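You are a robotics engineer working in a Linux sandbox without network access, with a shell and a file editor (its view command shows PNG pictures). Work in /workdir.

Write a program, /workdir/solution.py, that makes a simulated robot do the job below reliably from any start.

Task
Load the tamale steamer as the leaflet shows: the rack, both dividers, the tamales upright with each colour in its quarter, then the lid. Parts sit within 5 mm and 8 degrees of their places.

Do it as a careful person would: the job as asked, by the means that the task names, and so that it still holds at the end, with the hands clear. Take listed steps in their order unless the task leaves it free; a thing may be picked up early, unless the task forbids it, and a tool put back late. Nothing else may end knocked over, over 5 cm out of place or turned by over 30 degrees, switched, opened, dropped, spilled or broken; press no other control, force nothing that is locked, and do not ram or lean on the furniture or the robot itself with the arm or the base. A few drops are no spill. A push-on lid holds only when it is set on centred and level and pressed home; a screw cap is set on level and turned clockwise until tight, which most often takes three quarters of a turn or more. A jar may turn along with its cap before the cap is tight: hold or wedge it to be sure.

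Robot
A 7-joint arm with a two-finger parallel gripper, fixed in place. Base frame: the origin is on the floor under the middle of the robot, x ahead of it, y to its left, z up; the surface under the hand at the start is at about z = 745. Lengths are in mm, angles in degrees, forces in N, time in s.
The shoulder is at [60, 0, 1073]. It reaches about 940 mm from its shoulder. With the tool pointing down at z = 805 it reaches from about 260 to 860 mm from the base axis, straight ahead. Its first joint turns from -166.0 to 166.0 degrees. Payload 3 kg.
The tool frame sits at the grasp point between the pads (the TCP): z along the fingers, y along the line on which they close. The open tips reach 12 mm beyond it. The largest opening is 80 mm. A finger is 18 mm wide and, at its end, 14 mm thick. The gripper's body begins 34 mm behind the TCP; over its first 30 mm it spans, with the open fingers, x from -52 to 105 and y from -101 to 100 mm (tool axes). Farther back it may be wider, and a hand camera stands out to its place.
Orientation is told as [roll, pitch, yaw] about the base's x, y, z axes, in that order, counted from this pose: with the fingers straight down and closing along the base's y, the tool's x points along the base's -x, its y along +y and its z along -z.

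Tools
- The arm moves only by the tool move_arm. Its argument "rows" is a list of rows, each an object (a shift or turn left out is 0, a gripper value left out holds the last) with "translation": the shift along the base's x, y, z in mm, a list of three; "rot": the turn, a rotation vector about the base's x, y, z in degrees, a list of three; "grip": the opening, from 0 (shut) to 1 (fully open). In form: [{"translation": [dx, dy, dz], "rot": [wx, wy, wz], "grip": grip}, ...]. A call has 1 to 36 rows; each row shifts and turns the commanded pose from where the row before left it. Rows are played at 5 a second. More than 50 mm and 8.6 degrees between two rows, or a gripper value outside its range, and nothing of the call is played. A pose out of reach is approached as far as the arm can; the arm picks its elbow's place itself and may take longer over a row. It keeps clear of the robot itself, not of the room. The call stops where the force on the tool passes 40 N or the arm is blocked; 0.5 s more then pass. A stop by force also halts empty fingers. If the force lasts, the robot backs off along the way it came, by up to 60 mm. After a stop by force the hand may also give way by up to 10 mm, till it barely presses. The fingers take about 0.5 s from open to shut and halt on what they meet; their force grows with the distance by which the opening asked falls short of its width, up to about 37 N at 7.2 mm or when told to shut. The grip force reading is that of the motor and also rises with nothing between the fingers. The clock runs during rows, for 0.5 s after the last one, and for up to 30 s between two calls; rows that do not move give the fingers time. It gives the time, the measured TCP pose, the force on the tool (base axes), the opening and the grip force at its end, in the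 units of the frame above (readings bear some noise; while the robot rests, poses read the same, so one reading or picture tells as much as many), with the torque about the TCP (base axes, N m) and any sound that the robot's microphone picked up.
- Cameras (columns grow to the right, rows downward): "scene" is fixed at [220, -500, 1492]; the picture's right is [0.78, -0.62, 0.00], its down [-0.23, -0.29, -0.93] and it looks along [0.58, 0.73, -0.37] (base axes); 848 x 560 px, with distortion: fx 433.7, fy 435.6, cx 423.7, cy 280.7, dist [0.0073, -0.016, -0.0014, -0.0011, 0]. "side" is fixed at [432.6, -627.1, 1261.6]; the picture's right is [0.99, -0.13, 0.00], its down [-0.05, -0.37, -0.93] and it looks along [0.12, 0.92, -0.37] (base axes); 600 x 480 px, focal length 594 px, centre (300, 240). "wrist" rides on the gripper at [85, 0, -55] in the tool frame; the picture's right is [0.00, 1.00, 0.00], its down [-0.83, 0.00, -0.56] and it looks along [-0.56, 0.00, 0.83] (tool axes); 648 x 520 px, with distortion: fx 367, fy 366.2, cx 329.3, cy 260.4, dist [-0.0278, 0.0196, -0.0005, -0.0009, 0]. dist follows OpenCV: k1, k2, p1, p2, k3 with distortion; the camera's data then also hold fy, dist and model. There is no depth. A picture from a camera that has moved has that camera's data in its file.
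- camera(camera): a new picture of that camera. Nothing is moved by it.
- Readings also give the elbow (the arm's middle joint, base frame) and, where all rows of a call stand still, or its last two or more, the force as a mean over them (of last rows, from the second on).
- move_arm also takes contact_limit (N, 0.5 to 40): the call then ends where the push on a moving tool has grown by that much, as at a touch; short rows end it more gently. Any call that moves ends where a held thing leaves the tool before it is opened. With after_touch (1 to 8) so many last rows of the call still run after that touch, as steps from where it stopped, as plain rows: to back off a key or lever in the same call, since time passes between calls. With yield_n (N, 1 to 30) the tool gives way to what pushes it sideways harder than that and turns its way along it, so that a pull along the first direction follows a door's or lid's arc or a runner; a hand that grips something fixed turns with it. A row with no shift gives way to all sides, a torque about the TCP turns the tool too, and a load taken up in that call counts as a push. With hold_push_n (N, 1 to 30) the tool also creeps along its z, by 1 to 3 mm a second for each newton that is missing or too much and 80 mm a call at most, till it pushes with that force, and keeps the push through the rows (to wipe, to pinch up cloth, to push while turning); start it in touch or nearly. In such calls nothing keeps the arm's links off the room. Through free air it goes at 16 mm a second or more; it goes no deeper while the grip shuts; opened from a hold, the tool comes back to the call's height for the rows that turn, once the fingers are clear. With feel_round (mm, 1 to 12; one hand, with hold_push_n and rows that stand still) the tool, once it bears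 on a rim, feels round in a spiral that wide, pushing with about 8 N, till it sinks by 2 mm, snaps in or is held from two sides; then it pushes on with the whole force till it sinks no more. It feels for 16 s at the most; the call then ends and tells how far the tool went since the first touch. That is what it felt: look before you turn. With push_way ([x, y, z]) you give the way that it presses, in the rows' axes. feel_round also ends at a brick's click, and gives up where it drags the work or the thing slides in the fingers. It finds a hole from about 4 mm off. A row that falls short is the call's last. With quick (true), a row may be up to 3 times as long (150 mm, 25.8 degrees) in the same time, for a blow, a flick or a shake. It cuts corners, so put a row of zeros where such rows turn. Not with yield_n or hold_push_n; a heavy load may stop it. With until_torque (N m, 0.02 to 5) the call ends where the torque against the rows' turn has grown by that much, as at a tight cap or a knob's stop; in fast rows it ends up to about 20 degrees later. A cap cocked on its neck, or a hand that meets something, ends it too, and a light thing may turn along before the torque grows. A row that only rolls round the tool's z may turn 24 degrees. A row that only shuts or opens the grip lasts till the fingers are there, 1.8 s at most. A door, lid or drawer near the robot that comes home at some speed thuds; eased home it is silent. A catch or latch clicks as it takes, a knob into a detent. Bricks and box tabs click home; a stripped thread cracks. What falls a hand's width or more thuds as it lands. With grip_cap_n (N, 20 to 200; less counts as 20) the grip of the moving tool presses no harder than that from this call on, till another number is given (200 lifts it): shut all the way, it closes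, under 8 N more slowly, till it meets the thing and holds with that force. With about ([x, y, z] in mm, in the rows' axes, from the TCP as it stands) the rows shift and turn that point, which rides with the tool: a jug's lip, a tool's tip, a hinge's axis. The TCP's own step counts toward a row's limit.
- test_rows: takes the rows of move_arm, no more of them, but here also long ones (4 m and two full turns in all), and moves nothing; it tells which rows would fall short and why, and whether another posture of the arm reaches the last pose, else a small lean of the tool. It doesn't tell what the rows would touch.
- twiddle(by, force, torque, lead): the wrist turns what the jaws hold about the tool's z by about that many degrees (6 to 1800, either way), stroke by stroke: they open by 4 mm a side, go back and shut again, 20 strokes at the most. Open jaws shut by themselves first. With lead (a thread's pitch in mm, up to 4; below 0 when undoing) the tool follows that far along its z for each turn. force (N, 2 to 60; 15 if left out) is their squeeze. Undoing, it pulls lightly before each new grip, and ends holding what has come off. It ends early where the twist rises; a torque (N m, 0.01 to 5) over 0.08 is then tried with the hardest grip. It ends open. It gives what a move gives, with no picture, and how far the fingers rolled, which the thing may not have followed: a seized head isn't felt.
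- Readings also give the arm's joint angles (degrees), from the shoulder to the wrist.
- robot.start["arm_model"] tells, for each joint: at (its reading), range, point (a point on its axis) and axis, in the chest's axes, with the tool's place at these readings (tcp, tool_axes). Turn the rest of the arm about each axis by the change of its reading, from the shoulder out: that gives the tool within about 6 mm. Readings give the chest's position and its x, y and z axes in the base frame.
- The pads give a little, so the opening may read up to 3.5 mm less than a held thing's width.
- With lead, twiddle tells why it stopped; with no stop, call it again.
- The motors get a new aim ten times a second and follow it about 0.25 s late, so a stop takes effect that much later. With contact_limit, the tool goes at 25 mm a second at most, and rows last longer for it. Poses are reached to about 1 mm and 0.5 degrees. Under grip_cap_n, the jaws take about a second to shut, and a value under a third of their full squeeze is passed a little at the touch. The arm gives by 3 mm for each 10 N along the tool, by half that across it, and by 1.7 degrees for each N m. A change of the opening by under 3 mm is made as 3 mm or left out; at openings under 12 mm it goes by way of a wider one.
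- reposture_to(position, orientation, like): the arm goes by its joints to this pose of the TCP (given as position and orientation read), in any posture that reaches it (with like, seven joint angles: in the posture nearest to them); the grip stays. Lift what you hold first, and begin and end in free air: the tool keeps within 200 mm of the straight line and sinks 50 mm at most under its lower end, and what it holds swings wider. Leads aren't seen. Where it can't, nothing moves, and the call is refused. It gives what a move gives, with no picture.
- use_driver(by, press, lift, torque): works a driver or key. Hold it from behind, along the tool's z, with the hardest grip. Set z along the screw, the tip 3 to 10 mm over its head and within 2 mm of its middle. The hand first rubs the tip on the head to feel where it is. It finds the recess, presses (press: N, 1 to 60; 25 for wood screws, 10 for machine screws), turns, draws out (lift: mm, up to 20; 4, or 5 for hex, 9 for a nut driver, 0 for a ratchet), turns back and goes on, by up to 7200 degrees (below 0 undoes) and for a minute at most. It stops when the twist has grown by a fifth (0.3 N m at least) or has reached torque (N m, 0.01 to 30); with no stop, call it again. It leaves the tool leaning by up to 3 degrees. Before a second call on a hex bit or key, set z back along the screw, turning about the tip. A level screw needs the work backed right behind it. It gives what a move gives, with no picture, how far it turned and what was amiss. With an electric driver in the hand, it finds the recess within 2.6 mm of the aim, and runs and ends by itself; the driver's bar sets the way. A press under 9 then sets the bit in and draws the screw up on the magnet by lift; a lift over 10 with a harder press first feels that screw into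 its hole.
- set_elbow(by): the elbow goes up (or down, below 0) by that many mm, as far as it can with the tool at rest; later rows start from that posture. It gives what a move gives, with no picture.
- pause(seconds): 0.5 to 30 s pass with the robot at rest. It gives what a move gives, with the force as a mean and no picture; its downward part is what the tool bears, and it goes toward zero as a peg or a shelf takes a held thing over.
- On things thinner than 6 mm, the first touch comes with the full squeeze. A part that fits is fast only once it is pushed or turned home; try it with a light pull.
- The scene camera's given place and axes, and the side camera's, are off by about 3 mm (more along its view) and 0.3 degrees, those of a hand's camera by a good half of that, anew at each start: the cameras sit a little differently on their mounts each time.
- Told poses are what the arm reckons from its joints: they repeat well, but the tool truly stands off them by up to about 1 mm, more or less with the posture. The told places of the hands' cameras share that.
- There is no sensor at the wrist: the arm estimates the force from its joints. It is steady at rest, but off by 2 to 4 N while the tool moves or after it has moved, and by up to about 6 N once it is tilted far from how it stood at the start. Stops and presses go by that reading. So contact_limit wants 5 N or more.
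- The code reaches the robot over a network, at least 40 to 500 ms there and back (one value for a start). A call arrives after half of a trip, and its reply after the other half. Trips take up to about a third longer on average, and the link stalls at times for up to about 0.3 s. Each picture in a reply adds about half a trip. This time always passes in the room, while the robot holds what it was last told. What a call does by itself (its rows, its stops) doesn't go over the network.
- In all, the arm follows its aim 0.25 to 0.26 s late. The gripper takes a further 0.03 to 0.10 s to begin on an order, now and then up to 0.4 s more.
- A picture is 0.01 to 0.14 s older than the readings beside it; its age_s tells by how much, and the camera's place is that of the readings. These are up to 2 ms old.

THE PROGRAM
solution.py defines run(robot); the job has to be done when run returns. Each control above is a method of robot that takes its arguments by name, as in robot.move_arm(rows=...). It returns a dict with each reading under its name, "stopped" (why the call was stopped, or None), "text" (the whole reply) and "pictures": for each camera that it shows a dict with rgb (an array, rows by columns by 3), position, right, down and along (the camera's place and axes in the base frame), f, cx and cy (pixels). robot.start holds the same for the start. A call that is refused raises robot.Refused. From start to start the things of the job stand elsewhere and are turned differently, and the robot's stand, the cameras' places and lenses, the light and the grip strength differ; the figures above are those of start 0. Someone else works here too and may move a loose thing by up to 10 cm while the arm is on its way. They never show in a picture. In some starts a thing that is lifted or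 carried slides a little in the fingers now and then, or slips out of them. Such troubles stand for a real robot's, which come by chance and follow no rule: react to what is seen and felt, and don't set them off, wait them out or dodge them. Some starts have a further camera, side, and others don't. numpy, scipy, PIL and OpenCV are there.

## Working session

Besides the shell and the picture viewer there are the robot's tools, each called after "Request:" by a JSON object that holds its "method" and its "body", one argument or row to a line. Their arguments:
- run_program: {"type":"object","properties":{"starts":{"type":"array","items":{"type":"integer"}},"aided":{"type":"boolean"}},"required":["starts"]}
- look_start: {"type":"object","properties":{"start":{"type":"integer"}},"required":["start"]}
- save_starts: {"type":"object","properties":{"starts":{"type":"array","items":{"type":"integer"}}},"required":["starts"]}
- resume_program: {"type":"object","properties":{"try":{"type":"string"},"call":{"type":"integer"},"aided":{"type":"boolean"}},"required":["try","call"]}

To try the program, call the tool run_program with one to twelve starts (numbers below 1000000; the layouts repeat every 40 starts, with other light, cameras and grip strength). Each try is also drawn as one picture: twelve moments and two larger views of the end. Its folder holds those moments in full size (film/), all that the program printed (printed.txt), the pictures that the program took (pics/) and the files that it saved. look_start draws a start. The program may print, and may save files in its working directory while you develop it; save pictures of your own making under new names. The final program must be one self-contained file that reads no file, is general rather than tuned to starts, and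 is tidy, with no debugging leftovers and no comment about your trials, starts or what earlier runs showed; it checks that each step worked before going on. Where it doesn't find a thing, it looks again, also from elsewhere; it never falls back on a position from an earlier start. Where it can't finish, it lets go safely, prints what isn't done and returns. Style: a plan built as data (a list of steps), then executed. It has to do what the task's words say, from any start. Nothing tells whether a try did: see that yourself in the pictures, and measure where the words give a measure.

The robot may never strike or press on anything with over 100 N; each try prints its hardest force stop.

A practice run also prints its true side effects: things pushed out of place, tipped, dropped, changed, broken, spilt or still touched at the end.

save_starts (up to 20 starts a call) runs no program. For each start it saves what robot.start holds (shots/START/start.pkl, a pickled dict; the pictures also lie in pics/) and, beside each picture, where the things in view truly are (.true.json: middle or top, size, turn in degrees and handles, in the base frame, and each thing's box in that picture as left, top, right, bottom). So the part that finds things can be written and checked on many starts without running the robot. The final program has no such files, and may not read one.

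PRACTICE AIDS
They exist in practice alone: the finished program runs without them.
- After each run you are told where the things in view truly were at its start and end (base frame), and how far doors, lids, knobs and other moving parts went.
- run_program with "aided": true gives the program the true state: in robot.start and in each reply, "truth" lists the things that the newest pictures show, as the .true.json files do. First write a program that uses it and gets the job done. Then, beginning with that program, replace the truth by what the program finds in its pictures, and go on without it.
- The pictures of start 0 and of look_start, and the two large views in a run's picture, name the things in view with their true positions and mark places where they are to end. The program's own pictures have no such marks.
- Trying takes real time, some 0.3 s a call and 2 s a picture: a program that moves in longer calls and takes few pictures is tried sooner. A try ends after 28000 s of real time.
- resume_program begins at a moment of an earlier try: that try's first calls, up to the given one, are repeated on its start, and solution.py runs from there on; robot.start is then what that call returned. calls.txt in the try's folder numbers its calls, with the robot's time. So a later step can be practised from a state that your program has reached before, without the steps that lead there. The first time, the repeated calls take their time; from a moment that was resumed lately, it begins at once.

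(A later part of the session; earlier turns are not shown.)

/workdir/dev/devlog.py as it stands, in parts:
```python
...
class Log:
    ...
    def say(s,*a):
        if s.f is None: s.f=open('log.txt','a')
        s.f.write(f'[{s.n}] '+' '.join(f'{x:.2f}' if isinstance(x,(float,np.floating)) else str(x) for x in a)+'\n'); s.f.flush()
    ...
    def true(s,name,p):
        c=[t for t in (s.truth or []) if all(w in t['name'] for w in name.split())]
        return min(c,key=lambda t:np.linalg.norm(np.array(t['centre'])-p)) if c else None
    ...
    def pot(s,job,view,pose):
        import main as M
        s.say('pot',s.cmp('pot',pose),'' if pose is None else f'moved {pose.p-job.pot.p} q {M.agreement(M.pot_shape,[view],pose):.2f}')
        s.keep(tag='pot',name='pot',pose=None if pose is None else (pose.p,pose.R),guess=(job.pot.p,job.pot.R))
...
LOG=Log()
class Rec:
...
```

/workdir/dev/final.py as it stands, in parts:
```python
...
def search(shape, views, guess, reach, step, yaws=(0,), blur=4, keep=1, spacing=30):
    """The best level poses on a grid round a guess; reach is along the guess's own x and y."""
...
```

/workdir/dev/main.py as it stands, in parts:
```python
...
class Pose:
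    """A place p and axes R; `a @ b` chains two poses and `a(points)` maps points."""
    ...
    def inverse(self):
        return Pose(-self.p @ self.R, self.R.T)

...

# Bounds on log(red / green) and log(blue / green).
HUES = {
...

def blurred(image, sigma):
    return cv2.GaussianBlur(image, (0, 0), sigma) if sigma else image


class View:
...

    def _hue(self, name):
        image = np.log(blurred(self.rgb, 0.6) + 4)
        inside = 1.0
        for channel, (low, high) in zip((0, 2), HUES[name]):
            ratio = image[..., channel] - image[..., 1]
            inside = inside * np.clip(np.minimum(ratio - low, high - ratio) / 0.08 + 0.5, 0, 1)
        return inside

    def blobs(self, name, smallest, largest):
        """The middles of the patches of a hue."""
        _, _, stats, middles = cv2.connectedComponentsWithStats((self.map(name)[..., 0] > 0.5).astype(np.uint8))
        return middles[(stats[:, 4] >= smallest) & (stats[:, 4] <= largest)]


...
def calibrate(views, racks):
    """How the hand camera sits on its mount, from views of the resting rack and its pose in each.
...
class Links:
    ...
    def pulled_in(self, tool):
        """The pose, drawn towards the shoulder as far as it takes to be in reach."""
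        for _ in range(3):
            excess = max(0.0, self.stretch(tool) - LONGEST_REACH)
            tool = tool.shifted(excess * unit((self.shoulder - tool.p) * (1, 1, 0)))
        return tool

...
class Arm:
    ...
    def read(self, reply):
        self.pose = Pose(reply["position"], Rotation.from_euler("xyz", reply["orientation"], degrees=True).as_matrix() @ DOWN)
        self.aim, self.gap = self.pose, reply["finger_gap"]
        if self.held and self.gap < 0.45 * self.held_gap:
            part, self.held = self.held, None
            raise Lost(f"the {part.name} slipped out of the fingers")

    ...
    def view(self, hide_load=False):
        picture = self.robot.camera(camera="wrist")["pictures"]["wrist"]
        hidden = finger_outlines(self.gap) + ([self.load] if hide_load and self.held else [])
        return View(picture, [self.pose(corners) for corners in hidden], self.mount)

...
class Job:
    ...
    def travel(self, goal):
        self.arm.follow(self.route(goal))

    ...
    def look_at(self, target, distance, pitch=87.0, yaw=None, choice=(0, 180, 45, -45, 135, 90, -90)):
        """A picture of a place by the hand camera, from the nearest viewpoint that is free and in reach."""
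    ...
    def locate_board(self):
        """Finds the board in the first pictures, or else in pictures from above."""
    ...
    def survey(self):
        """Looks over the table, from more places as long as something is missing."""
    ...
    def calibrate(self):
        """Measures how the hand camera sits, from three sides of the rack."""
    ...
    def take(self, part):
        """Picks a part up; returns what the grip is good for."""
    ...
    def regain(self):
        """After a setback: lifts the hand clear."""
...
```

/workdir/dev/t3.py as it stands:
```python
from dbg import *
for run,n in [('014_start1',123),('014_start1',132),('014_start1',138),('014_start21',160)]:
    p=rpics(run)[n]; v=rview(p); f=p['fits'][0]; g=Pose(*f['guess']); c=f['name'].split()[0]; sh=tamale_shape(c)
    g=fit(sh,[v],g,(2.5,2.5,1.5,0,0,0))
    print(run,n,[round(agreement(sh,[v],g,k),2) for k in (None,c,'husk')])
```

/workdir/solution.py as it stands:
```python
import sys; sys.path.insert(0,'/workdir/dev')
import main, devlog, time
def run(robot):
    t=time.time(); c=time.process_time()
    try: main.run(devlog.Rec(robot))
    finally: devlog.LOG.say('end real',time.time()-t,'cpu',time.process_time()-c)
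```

```bash
cd /workdir; python3 - <<'E'
import re
p='/workdir/dev/src/20_vision.py'; s=open(p).read()
a=s.index('# Bounds on log'); b=s.index('def blurred')
s=s[:a]+'''# Regions in the plane of log(red / green) and log(blue / green).
HUES = {
    "green": ((-0.02, -0.58), (-0.02, -2.5), (-2.5, -2.5), (-2.5, -0.2), (-0.3, -0.2)),
    "red": ((0.48, -0.06), (0.72, 0.13), (2.5, 0.3), (2.5, -1.2), (0.66, -0.7), (0.45, -0.35)),
    "pink": ((0.28, 0.06), (0.5, 0.02), (0.72, 0.14), (2.5, 0.4), (2.5, 1.5), (0.22, 1.5)),
    "yellow": ((0.02, -0.58), (0.27, -0.68), (0.58, -0.95), (1.0, -2.9), (0.02, -2.9)),
    "husk": ((-0.16, -0.17), (0.03, -0.07), (0.46, -0.52), (0.36, -0.7), (0.0, -0.53)),
    "blue": ((-0.55, 0.1), (-0.12, 0.1), (-0.12, 0.5), (-0.55, 0.5)),
    "grey": ((-0.12, -0.14), (0.14, -0.14), (0.14, 0.16), (-0.12, 0.16)),
}


'''+s[b:]
a=s.index('    def _hue'); b=s.index('    def blobs')
s=s[:a]+'''    def _hue(self, name):
        region = np.zeros((600, 600), np.float32)
        cv2.fillPoly(region, [np.round(300 + 100 * np.array(HUES[name])).astype(np.int32)], 1)
        red, green, blue = cv2.split(100 * np.log(blurred(self.rgb, 0.6) + 4))
        return cv2.remap(blurred(region, 2.5), 300 + red - green, 300 + blue - green, cv2.INTER_LINEAR)

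'''+s[b:]
open(p,'w').write(s)
E
cd dev; python3 t3.py
cat > exp2.py <<'E'
import sys; sys.path.insert(0,'/workdir/dev')
from main import *
import devlog, time
def run(robot):
    robot=devlog.Rec(robot); job=Job(robot); LOG.job=job; arm=job.arm
    job.locate_board(); job.survey()
    try: job.calibrate()
    except Setback as e: LOG.say('SETBACK',e); job.calibrate()
    L,U=job.dividers.values(); parts=[L,U,job.rack,L,U,job.lid,L,U,L,U,L,U]; bad=set()
    for part in parts:
        if part in bad: continue
        try:
            LOG.say('==',part.name); home=None
            job.take(part); home=arm.pose
            job.travel(job.links.pulled_in(Pose(np.r_[(0.7*arm.pose.p+0.3*job.pot.p)[:2],1010],arm.pose.R)))
            v=arm.view(); t=LOG.true(part.name,arm.pose.p); LOG.say('TRUE',part.name,t and (arm.pose.inverse(t['centre']),t['tilt'],t['foot_top_z']),'expected',arm.in_hand((0,0,{'rack':36,'lid':23.5}.get(part.name,45))))
            job.regain()
        except Setback as e:
            LOG.say('SETBACK',e)
            try:
                job.regain(); job.look_at(np.r_[part.pose.p[:2],754],330); t=LOG.true(part.name,part.pose.p); LOG.say('AFTER',t)
                if t and t['tilt']>8: bad.add(part)
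            except Setback as e: LOG.say('SETBACK2',e); return
E
cp exp2.py ../solution.py
```

```text
014_start1 123 [np.float64(0.72), np.float32(1.0), np.float32(1.0)]
014_start1 132 [np.float64(0.85), np.float32(1.0), np.float32(1.0)]
014_start1 138 [np.float64(0.88), np.float32(1.0), np.float32(0.99)]
014_start21 160 [np.float64(0.62), np.float32(0.99), np.float32(0.78)]
```

Request:
{"method": "run_program", "body": {
  "starts": [0,3,4,21,9,12,13,14],
  "aided": true
}}

```text
start 0: the program ran to its end; ended at 241 s after 103 calls; force stops 0; side effects: steamer under is still touched; picture: runs/015_start0/film.png
truly, at the start (base frame, mm): small tamale pot middle [578.0, 298.0, 821.0], turned -46.0 degrees; steamer rack middle [224.0, 553.0, 786.0], turned -149.0 degrees; lower divider middle [397.0, 590.0, 799.0], turned -46.0 degrees; upper divider middle [433.0, 625.0, 799.0], turned -46.0 degrees; frozen green tamale middle [488.0, 441.0, 804.0], turned -46.0 degrees; frozen green tamale middle [703.0, 161.0, 804.0], turned 26.0 degrees; frozen red tamale middle [334.0, 271.0, 795.0], turned 122.0 degrees; frozen red tamale middle [538.0, 533.0, 804.0], turned -134.0 degrees; frozen pink tamale middle [794.0, 244.0, 804.0], turned -45.0 degrees; frozen pink tamale middle [437.0, 391.0, 804.0], turned -46.0 degrees; frozen yellow tamale middle [602.0, 79.0, 804.0], turned 53.0 degrees; frozen yellow tamale middle [844.0, 217.0, 804.0], turned -42.0 degrees; glass steamer lid middle [806.0, 66.0, 777.0], turned -46.0 degrees; blue board middle [578.0, 298.0, 760.0], turned -46.0 degrees
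truly, at the end (base frame, mm): small tamale pot middle [577.0, 297.0, 821.0], turned -45.0 degrees; steamer rack middle [223.0, 552.0, 786.0], turned -150.0 degrees; lower divider middle [391.0, 584.0, 829.0], turned -45.0 degrees; upper divider middle [428.0, 620.0, 799.0], turned -45.0 degrees; frozen green tamale middle [487.0, 440.0, 804.0], turned -45.0 degrees; frozen green tamale middle [703.0, 160.0, 804.0], turned 26.0 degrees; frozen red tamale middle [334.0, 271.0, 795.0], turned 122.0 degrees; frozen red tamale middle [536.0, 532.0, 804.0], turned -134.0 degrees; frozen pink tamale middle [793.0, 243.0, 804.0], turned -45.0 degrees; frozen pink tamale middle [436.0, 389.0, 804.0], turned -45.0 degrees; frozen yellow tamale middle [601.0, 78.0, 804.0], turned 53.0 degrees; frozen yellow tamale middle [843.0, 217.0, 804.0], turned -41.0 degrees; glass steamer lid middle [806.0, 66.0, 777.0], turned -45.0 degrees; sweets board middle [417.0, 531.0, 529.0], turned -45.0 degrees; steamer leaflet middle [740.0, 615.0, 878.0], turned -60.0 degrees; blue board middle [577.0, 297.0, 760.0], turned -45.0 degrees

start 3: the program ran to its end; ended at 208 s after 88 calls; force stops 0; side effects: steamer under is still touched; picture: runs/015_start3/film.png
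truly, at the start (base frame, mm): small tamale pot middle [499.0, 300.0, 821.0], turned -45.0 degrees; steamer rack middle [158.0, 490.0, 786.0], turned 175.0 degrees; lower divider middle [315.0, 590.0, 799.0], turned -45.0 degrees; upper divider middle [350.0, 626.0, 799.0], turned -45.0 degrees; frozen green tamale middle [431.0, 463.0, 804.0], turned 67.0 degrees; frozen green tamale middle [839.0, 279.0, 764.0], turned 134.0 degrees; frozen red tamale middle [260.0, 295.0, 795.0], turned 159.0 degrees; frozen red tamale middle [461.0, 532.0, 804.0], turned 50.0 degrees; frozen pink tamale middle [561.0, 181.0, 804.0], turned 18.0 degrees; frozen pink tamale middle [356.0, 392.0, 804.0], turned -45.0 degrees; frozen yellow tamale middle [506.0, 112.0, 804.0], turned -77.0 degrees; frozen yellow tamale middle [692.0, 260.0, 804.0], turned -45.0 degrees; glass steamer lid middle [748.0, 71.0, 777.0], turned -134.0 degrees
truly, at the end (base frame, mm): small tamale pot middle [498.0, 300.0, 821.0], turned -45.0 degrees; steamer rack middle [158.0, 491.0, 786.0], turned 175.0 degrees; lower divider middle [309.0, 584.0, 828.0], turned -45.0 degrees; upper divider middle [346.0, 622.0, 799.0], turned -45.0 degrees; frozen green tamale middle [430.0, 462.0, 804.0], turned 67.0 degrees; frozen green tamale middle [839.0, 279.0, 764.0], turned 134.0 degrees; frozen red tamale middle [260.0, 295.0, 795.0], turned 159.0 degrees; frozen red tamale middle [460.0, 531.0, 804.0], turned 50.0 degrees; frozen pink tamale middle [561.0, 180.0, 804.0], turned 18.0 degrees; frozen pink tamale middle [356.0, 391.0, 804.0], turned -45.0 degrees; frozen yellow tamale middle [506.0, 111.0, 804.0], turned -77.0 degrees; frozen yellow tamale middle [691.0, 260.0, 804.0], turned -45.0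 degrees; glass steamer lid middle [748.0, 70.0, 777.0], turned -134.0 degrees; blue board middle [498.0, 300.0, 760.0], turned -45.0 degrees; steamer leaflet middle [681.0, 603.0, 878.0], turned -30.0 degrees

start 4: the program ran to its end; ended at 201 s after 90 calls; force stops 0; side effects: steamer under is still touched; picture: runs/015_start4/film.png
truly, at the start (base frame, mm): small tamale pot middle [605.0, 336.0, 821.0], turned -45.0 degrees; steamer rack middle [285.0, 539.0, 790.0], turned -78.0 degrees; lower divider middle [421.0, 626.0, 799.0], turned -45.0 degrees; upper divider middle [456.0, 661.0, 799.0], turned -45.0 degrees; frozen green tamale middle [598.0, 538.0, 804.0], turned 114.0 degrees; frozen green tamale middle [707.0, 168.0, 804.0], turned -164.0 degrees; frozen red tamale middle [398.0, 261.0, 795.0], turned -59.0 degrees; frozen red tamale middle [576.0, 700.0, 795.0], turned 48.0 degrees; frozen pink tamale middle [697.0, 54.0, 804.0], turned -9.0 degrees; frozen pink tamale middle [463.0, 427.0, 804.0], turned -45.0 degrees; frozen yellow tamale middle [644.0, 122.0, 804.0], turned 122.0 degrees; frozen yellow tamale middle [815.0, 317.0, 804.0], turned -145.0 degrees; glass steamer lid middle [834.0, 106.0, 777.0], turned -45.0 degrees
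truly, at the end (base frame, mm): small tamale pot middle [604.0, 335.0, 821.0], turned -45.0 degrees; steamer rack middle [287.0, 539.0, 790.0], turned -78.0 degrees; lower divider middle [416.0, 621.0, 829.0], turned -46.0 degrees; upper divider middle [452.0, 657.0, 799.0], turned -45.0 degrees; frozen green tamale middle [597.0, 537.0, 804.0], turned 114.0 degrees; frozen green tamale middle [707.0, 168.0, 804.0], turned -164.0 degrees; frozen red tamale middle [398.0, 261.0, 795.0], turned -59.0 degrees; frozen red tamale middle [576.0, 700.0, 795.0], turned 48.0 degrees; frozen pink tamale middle [696.0, 54.0, 804.0], turned -9.0 degrees; frozen pink tamale middle [462.0, 426.0, 804.0], turned -45.0 degrees; frozen yellow tamale middle [644.0, 122.0, 804.0], turned 122.0 degrees; frozen yellow tamale middle [815.0, 317.0, 804.0], turned -145.0 degrees; glass steamer lid middle [834.0, 106.0, 777.0], turned -45.0 degrees; sweets board middle [453.0, 566.0, 529.0], turned -45.0 degrees; blue board middle [604.0, 335.0, 760.0], turned -45.0 degrees

start 21: the program ran to its end; ended at 197 s after 89 calls; force stops 0; side effects: steamer under is still touched; picture: runs/015_start21/film.png
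truly, at the start (base frame, mm): small tamale pot middle [428.0, 300.0, 821.0], turned -45.0 degrees; steamer rack middle [136.0, 526.0, 790.0], turned -144.0 degrees; lower divider middle [244.0, 590.0, 799.0], turned -45.0 degrees; upper divider middle [279.0, 626.0, 799.0], turned -45.0 degrees; frozen green tamale middle [362.0, 536.0, 804.0], turned 135.0 degrees; frozen green tamale middle [515.0, 20.0, 804.0], turned -134.0 degrees; frozen red tamale middle [201.0, 349.0, 804.0], turned 2.0 degrees; frozen red tamale middle [394.0, 466.0, 804.0], turned -124.0 degrees; frozen pink tamale middle [590.0, 258.0, 804.0], turned 164.0 degrees; frozen pink tamale middle [262.0, 419.0, 804.0], turned 47.0 degrees; frozen yellow tamale middle [534.0, 210.0, 804.0], turned -164.0 degrees; frozen yellow tamale middle [697.0, 231.0, 804.0], turned 66.0 degrees; glass steamer lid middle [658.0, 71.0, 777.0], turned -45.0 degrees; blue board middle [428.0, 300.0, 760.0], turned -45.0 degrees; steamer leaflet middle [672.0, 495.0, 878.0], turned -42.0 degrees
truly, at the end (base frame, mm): small tamale pot middle [428.0, 300.0, 821.0], turned -45.0 degrees; steamer rack middle [135.0, 526.0, 790.0], turned -145.0 degrees; lower divider middle [244.0, 581.0, 829.0], turned -45.0 degrees; upper divider middle [278.0, 624.0, 799.0], turned -45.0 degrees; frozen green tamale middle [362.0, 536.0, 804.0], turned 135.0 degrees; frozen green tamale middle [515.0, 20.0, 804.0], turned -134.0 degrees; frozen red tamale middle [201.0, 349.0, 804.0], turned 2.0 degrees; frozen red tamale middle [394.0, 466.0, 804.0], turned -124.0 degrees; frozen pink tamale middle [590.0, 258.0, 804.0], turned 164.0 degrees; frozen pink tamale middle [262.0, 419.0, 804.0], turned 47.0 degrees;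 frozen yellow tamale middle [534.0, 210.0, 804.0], turned -164.0 degrees; frozen yellow tamale middle [697.0, 231.0, 804.0], turned 66.0 degrees; glass steamer lid middle [658.0, 71.0, 777.0], turned -45.0 degrees; blue board middle [428.0, 300.0, 760.0], turned -45.0 degrees; steamer leaflet middle [672.0, 495.0, 878.0], turned -42.0 degrees

start 9: the program ran to its end; ended at 108 s after 42 calls; force stops 0; side effects: steamer under is still touched; picture: runs/015_start9/film.png
truly, at the start (base frame, mm): small tamale pot middle [342.0, -568.0, 821.0], turned 47.0 degrees; steamer rack middle [513.0, -225.0, 790.0], turned 82.0 degrees; lower divider middle [626.0, -350.0, 799.0], turned -135.0 degrees; upper divider middle [661.0, -385.0, 799.0], turned -135.0 degrees; frozen green tamale middle [478.0, -442.0, 804.0], turned -135.0 degrees; frozen green tamale middle [77.0, -610.0, 804.0], turned -140.0 degrees; frozen red tamale middle [221.0, -368.0, 795.0], turned 87.0 degrees; frozen red tamale middle [663.0, -534.0, 795.0], turned -95.0 degrees; frozen pink tamale middle [215.0, -658.0, 804.0], turned 75.0 degrees; frozen pink tamale middle [407.0, -415.0, 804.0], turned -172.0 degrees; frozen yellow tamale middle [180.0, -486.0, 804.0], turned -155.0 degrees; frozen yellow tamale middle [296.0, -727.0, 804.0], turned -135.0 degrees; glass steamer lid middle [106.0, -764.0, 777.0], turned -135.0 degrees
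truly, at the end (base frame, mm): small tamale pot middle [342.0, -568.0, 821.0], turned 47.0 degrees; steamer rack middle [513.0, -225.0, 790.0], turned 82.0 degrees; lower divider middle [625.0, -348.0, 829.0], turned -135.0 degrees; upper divider middle [661.0, -385.0, 799.0], turned -135.0 degrees; frozen green tamale middle [478.0, -442.0, 804.0], turned -135.0 degrees; frozen green tamale middle [77.0, -610.0, 804.0], turned -140.0 degrees; frozen red tamale middle [221.0, -368.0, 795.0], turned 87.0 degrees; frozen red tamale middle [663.0, -534.0, 795.0], turned -95.0 degrees; frozen pink tamale middle [215.0, -658.0, 804.0], turned 75.0 degrees; frozen pink tamale middle [407.0, -415.0, 804.0], turned -172.0 degrees; frozen yellow tamale middle [180.0, -486.0, 804.0], turned -155.0 degrees; frozen yellow tamale middle [296.0, -727.0, 804.0], turned -135.0 degrees; glass steamer lid middle [106.0, -764.0, 777.0], turned -135.0 degrees; blue board middle [336.0, -534.0, 760.0], turned -135.0 degrees

start 12: the program ran to its end; ended at 270 s after 131 calls; force stops 0; side effects: steamer over is still touched; picture: runs/015_start12/film.png
truly, at the start (base frame, mm): small tamale pot middle [516.0, 290.0, 821.0], turned -46.0 degrees; steamer rack middle [257.0, 528.0, 790.0], turned 69.0 degrees; lower divider middle [386.0, 590.0, 799.0], turned -45.0 degrees; upper divider middle [421.0, 626.0, 799.0], turned -45.0 degrees; frozen green tamale middle [589.0, 633.0, 795.0], turned -23.0 degrees; frozen green tamale middle [685.0, 141.0, 804.0], turned -148.0 degrees; frozen red tamale middle [342.0, 371.0, 804.0], turned -148.0 degrees; frozen red tamale middle [465.0, 491.0, 804.0], turned -172.0 degrees; frozen pink tamale middle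 [853.0, 209.0, 804.0], turned 24.0 degrees; frozen pink tamale middle [427.0, 392.0, 804.0], turned -45.0 degrees; frozen yellow tamale middle [595.0, 152.0, 804.0], turned -166.0 degrees; frozen yellow tamale middle [735.0, 207.0, 804.0], turned -35.0 degrees; glass steamer lid middle [799.0, 71.0, 777.0], turned -45.0 degrees; blue board middle [569.0, 300.0, 760.0], turned -45.0 degrees
truly, at the end (base frame, mm): small tamale pot middle [516.0, 289.0, 821.0], turned -45.0 degrees; steamer rack middle [253.0, 526.0, 790.0], turned 69.0 degrees; lower divider middle [347.0, 550.0, 776.0], turned -46.0 degrees; upper divider middle [422.0, 625.0, 829.0], turned -45.0 degrees; frozen green tamale middle [589.0, 633.0, 795.0], turned -23.0 degrees; frozen green tamale middle [685.0, 140.0, 804.0], turned -148.0 degrees; frozen red tamale middle [341.0, 371.0, 804.0], turned -147.0 degrees; frozen red tamale middle [464.0, 491.0, 804.0], turned -171.0 degrees; frozen pink tamale middle [852.0, 209.0, 804.0], turned 24.0 degrees; frozen pink tamale middle [427.0, 391.0, 804.0], turned -45.0 degrees; frozen yellow tamale middle [594.0, 152.0, 804.0], turned -166.0 degrees; frozen yellow tamale middle [734.0, 207.0, 804.0], turned -35.0 degrees; glass steamer lid middle [799.0, 71.0, 777.0], turned -45.0 degrees; blue board middle [569.0, 300.0, 760.0], turned -45.0 degrees

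start 13: the program crashed; ended at 100 s after 38 calls; force stops 0; side effects: none; picture: runs/015_start13/film.png
truly, at the start (base frame, mm): small tamale pot middle [463.0, 407.0, 821.0], turned -45.0 degrees; steamer rack middle [94.0, 589.0, 786.0], turned 23.0 degrees; lower divider middle [279.0, 697.0, 799.0], turned -45.0 degrees; upper divider middle [315.0, 732.0, 799.0], turned -45.0 degrees; frozen green tamale middle [425.0, 616.0, 804.0], turned 60.0 degrees; frozen green tamale middle [577.0, 286.0, 804.0], turned -36.0 degrees; frozen red tamale middle [164.0, 445.0, 795.0], turned 107.0 degrees; frozen red tamale middle [438.0, 746.0, 795.0], turned -171.0 degrees; frozen pink tamale middle [763.0, 301.0, 804.0], turned -63.0 degrees; frozen pink tamale middle [321.0, 498.0, 804.0], turned -45.0 degrees; frozen yellow tamale middle [503.0, 214.0, 804.0], turned -45.0 degrees; frozen yellow tamale middle [618.0, 359.0, 804.0], turned 45.0 degrees; glass steamer lid middle [622.0, 98.0, 777.0], turned -61.0 degrees
truly, at the end (base frame, mm): small tamale pot middle [463.0, 407.0, 821.0], turned -45.0 degrees; steamer rack middle [94.0, 589.0, 786.0], turned 23.0 degrees; lower divider middle [279.0, 697.0, 799.0], turned -45.0 degrees; upper divider middle [315.0, 732.0, 799.0], turned -45.0 degrees; frozen green tamale middle [425.0, 616.0, 804.0], turned 60.0 degrees; frozen green tamale middle [577.0, 286.0, 804.0], turned -36.0 degrees; frozen red tamale middle [164.0, 445.0, 795.0], turned 107.0 degrees; frozen red tamale middle [438.0, 746.0, 795.0], turned -171.0 degrees; frozen pink tamale middle [763.0, 301.0, 804.0], turned -63.0 degrees; frozen pink tamale middle [321.0, 498.0, 804.0], turned -45.0 degrees; frozen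 yellow tamale middle [503.0, 214.0, 804.0], turned -45.0 degrees; frozen yellow tamale middle [618.0, 359.0, 804.0], turned 45.0 degrees; glass steamer lid middle [622.0, 98.0, 777.0], turned -61.0 degrees
Traceback (most recent call last):
  File "solution.py", line 6, in run
    job.locate_board(); job.survey()
                        ~~~~~~~~~~^^
  File "/workdir/dev/main.py", line 1129, in survey
    raise Setback("not in sight: " + ", ".join(self.missing()))
main.Setback: not in sight: red tamale

start 14: the program ran to its end; ended at 207 s after 88 calls; force stops 0; side effects: steamer under is still touched; picture: runs/015_start14/film.png
truly, at the start (base frame, mm): small tamale pot middle [503.0, 303.0, 821.0], turned -45.0 degrees; steamer rack middle [186.0, 545.0, 790.0], turned 29.0 degrees; lower divider middle [317.0, 591.0, 799.0], turned -45.0 degrees; upper divider middle [352.0, 627.0, 799.0], turned -45.0 degrees; frozen green tamale middle [412.0, 494.0, 804.0], turned -62.0 degrees; frozen green tamale middle [613.0, 4.0, 804.0], turned -50.0 degrees; frozen red tamale middle [304.0, 241.0, 795.0], turned -112.0 degrees; frozen red tamale middle [324.0, 459.0, 804.0], turned -8.0 degrees; frozen pink tamale middle [696.0, 244.0, 804.0], turned -174.0 degrees; frozen pink tamale middle [366.0, 385.0, 804.0], turned 45.0 degrees; frozen yellow tamale middle [545.0, 65.0, 804.0], turned 50.0 degrees; frozen yellow tamale middle [601.0, 159.0, 804.0], turned 68.0 degrees; glass steamer lid middle [734.0, 74.0, 777.0], turned -45.0 degrees; blue board middle [503.0, 303.0, 760.0], turned -45.0 degrees
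truly, at the end (base frame, mm): small tamale pot middle [503.0, 303.0, 821.0], turned -45.0 degrees; steamer rack middle [186.0, 545.0, 790.0], turned 29.0 degrees; lower divider middle [320.0, 596.0, 829.0], turned -45.0 degrees; upper divider middle [351.0, 626.0, 799.0], turned -44.0 degrees; frozen green tamale middle [412.0, 494.0, 804.0], turned -62.0 degrees; frozen green tamale middle [613.0, 4.0, 804.0], turned -50.0 degrees; frozen red tamale middle [304.0, 241.0, 795.0], turned -112.0 degrees; frozen red tamale middle [324.0, 459.0, 804.0], turned -8.0 degrees; frozen pink tamale middle [696.0, 244.0, 804.0], turned -174.0 degrees; frozen pink tamale middle [366.0, 385.0, 804.0], turned 45.0 degrees; frozen yellow tamale middle [545.0, 65.0, 804.0], turned 50.0 degrees; frozen yellow tamale middle [601.0, 159.0, 804.0], turned 68.0 degrees; glass steamer lid middle [734.0, 74.0, 777.0], turned -45.0 degrees; steamer leaflet middle [667.0, 642.0, 878.0], turned -37.0 degrees; blue board middle [503.0, 303.0, 760.0], turned -45.0 degrees
```

```bash
cd /workdir; for d in runs/015_*; do echo $d; grep -E 'SETBACK|AFTER|TRUE|NONE|left the tool' $d/log.txt | sed 's/array//g' | cut -c1-170; grep -E 'hover' $d/log.txt | python3 -c "
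import sys,re
for l in sys.stdin:
    m=re.search(r'moved \[(.*?)\]',l)
    if m and max(abs(float(x)) for x in m.group(1).split())>5: print(l.rstrip()[:170])"; done
```

```text
runs/015_start0
[11] world red tamale NONE
[43] TRUE lower divider (([ 2.1, -0.5, 35.9]), 0, [929.0, 1019.0]) expected [ 0.  0. 36.]
[59] TRUE upper divider (([21.8, -0.5, 36.4]), 0, [929.0, 1019.0]) expected [20. -0. 36.]
[75] TRUE rack (([ 1.2, -0.7, 39.4]), 5, [927.0, 1014.0]) expected [ 0.  0. 39.]
[91] TRUE lower divider (([ 0.9,  0.1, 37. ]), 0, [928.0, 1019.0]) expected [ 0.  0. 36.]
[97] SETBACK something is in the way, 22 mm above the goal
[103] SETBACK2 something is in the way, 22 mm above the goal
[84] hover lower divider [390.5 584.4 799.3] yaw -45.5 tilt 0.2 | true [-3.5 -2.6  0.3] dyaw 0.5 tilt 6 moved [-5.6 -8.   0. ]
runs/015_start12
[31] TRUE lower divider (([-0.1,  0.3, 36. ]), 0, [929.0, 1019.0]) expected [ 0.  0. 36.]
[49] TRUE upper divider (([-18.6,   0.1,  36.3]), 0, [929.0, 1019.0]) expected [-20.   0.  36.]
[55] SETBACK something is in the way, 22 mm above the goal
[66] AFTER {'name': 'upper divider', 'centre': [422.0, 626.0, 799.0], 'size': [166.0, 2.0, 90.0], 'yaw': -45.0, 'tilt': 0, 'foot_top_z': [754.0, 844.0]}
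[76] TRUE rack (([ 0.3, -0.2, 38.3]), 1, [934.0, 1008.0]) expected [ 0.  0. 39.]
[92] TRUE lower divider (([-0.9, -0.9, 56.1]), 2, [908.0, 1002.0]) expected [ 0.  0. 36.]
[98] SETBACK something is in the way, 24 mm above the goal
[109] AFTER {'name': 'lower divider', 'centre': [347.0, 550.0, 776.0], 'size': [166.0, 2.0, 90.0], 'yaw': -46.0, 'tilt': 74, 'foot_top_z': [754.0, 797.0]}
[119] TRUE upper divider (([21.9,  0.1, 36.4]), 0, [929.0, 1019.0]) expected [20. -0. 36.]
[125] SETBACK something is in the way, 22 mm above the goal
[131] SETBACK2 something is in the way, 22 mm above the goal
[85] hover lower divider [380.6 580.  816.8] yaw -45.2 tilt 0.2 | true [-3.4 -7.  17.8] dyaw -0.2 tilt 6 moved [ -5.8 -11.8   0. ]
runs/015_start13
[10] world red tamale NONE
[10] world yellow tamale NONE
[23] world red tamale NONE
[38] world red tamale NONE
runs/015_start14
[28] TRUE lower divider (([ 2.1, -0.8, 36.1]), 0, [929.0, 1019.0]) expected [ 0.  0. 36.]
[44] TRUE upper divider (([23.2, -0.4, 36. ]), 0, [929.0, 1020.0]) expected [20. -0. 36.]
[60] TRUE rack (([ 2. , -0. , 38.2]), 0, [935.0, 1009.0]) expected [ 0.  0. 39.]
[76] TRUE lower divider (([ 3.9, -0.5, 36.1]), 0, [928.0, 1019.0]) expected [ 0.  0. 36.]
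[82] SETBACK something is in the way, 22 mm above the goal
[88] SETBACK2 something is in the way, 22 mm above the goal
[69] hover lower divider [317.6 598.5 798.9] yaw -44.4 tilt 0.4 | true [-0.4  4.5 -0.1] dyaw 0.6 tilt 5 moved [3.8 5.1 0. ]
runs/015_start21
[28] TRUE lower divider (([-0.3,  0.1, 36.1]), 0, [929.0, 1019.0]) expected [ 0.  0. 36.]
[30]   mv [244.2 589.2 883.8] err [ 0.3 -0.4  3.8] 0.20 F [-1.1  0.3 -0.4] gap 0.00  STOP stopped in row 16: the held thing left the tool; the commanded pose is now the m
[30] SETBACK the lower divider slipped out of the fingers
[35] AFTER {'name': 'lower divider', 'centre': [246.0, 584.0, 799.0], 'size': [166.0, 2.0, 90.0], 'yaw': -45.0, 'tilt': 3, 'foot_top_z': [754.0, 844.0]}
[45] TRUE upper divider (([20.3,  0.3, 36.3]), 0, [929.0, 1020.0]) expected [20. -0. 36.]
[61] TRUE rack (([-1.3,  0.2, 38.4]), 0, [936.0, 1008.0]) expected [ 0.  0. 39.]
[77] TRUE lower divider (([-2.1,  0. , 37.5]), 0, [928.0, 1018.0]) expected [ 0.  0. 36.]
[83] SETBACK something is in the way, 23 mm above the goal
[89] SETBACK2 something is in the way, 23 mm above the goal
[70] hover lower divider [245.6 580.6 799. ] yaw -45.2 tilt 0.0 | true [-0.4 -3.4  0. ] dyaw -0.2 tilt 3 moved [ 1.7 -9.1  0. ]
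runs/015_start3
[28] TRUE lower divider (([ 0.4, -0. , 35.9]), 0, [929.0, 1020.0]) expected [ 0.  0. 36.]
[44] TRUE upper divider (([20.4, -0.2, 36.4]), 0, [928.0, 1018.0]) expected [20. -0. 36.]
[60] TRUE rack (([-0.5,  0.4, 38.5]), 5, [928.0, 1015.0]) expected [ 0.  0. 39.]
[76] TRUE lower divider (([ 1.3, -0.2, 37.4]), 1, [928.0, 1018.0]) expected [ 0.  0. 36.]
[82] SETBACK something is in the way, 23 mm above the goal
[88] SETBACK2 something is in the way, 23 mm above the goal
[69] hover lower divider [307.9 585.7 799.3] yaw -44.9 tilt 0.2 | true [-4.1 -2.3  0.3] dyaw 0.1 tilt 6 moved [-6.1 -7.2  0. ]
runs/015_start4
[30] TRUE lower divider (([ 0.5, -0.4, 36.2]), 0, [929.0, 1019.0]) expected [ 0.  0. 36.]
[46] TRUE upper divider (([-19.9,   0.4,  36.5]), 0, [929.0, 1019.0]) expected [-20.   0.  36.]
[62] TRUE rack (([-0.8, -0.1, 38.3]), 0, [935.0, 1008.0]) expected [ 0.  0. 39.]
[78] TRUE lower divider (([-3.3,  0.7, 36.4]), 0, [929.0, 1019.0]) expected [ 0.  0. 36.]
[84] SETBACK something is in the way, 22 mm above the goal
[90] SETBACK2 something is in the way, 22 mm above the goal
[71] hover lower divider [418.3 618.3 799.2] yaw -46.0 tilt 0.1 | true [ 0.3 -4.7  0.2] dyaw -1.0 tilt 6 moved [-3.6 -8.1  0. ]
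runs/015_start9
[30] TRUE lower divider (([-1.5, -0.2, 36.1]), 0, [929.0, 1020.0]) expected [ 0.  0. 36.]
[36] SETBACK something is in the way, 22 mm above the goal
[42] SETBACK2 something is in the way, 22 mm above the goal
```

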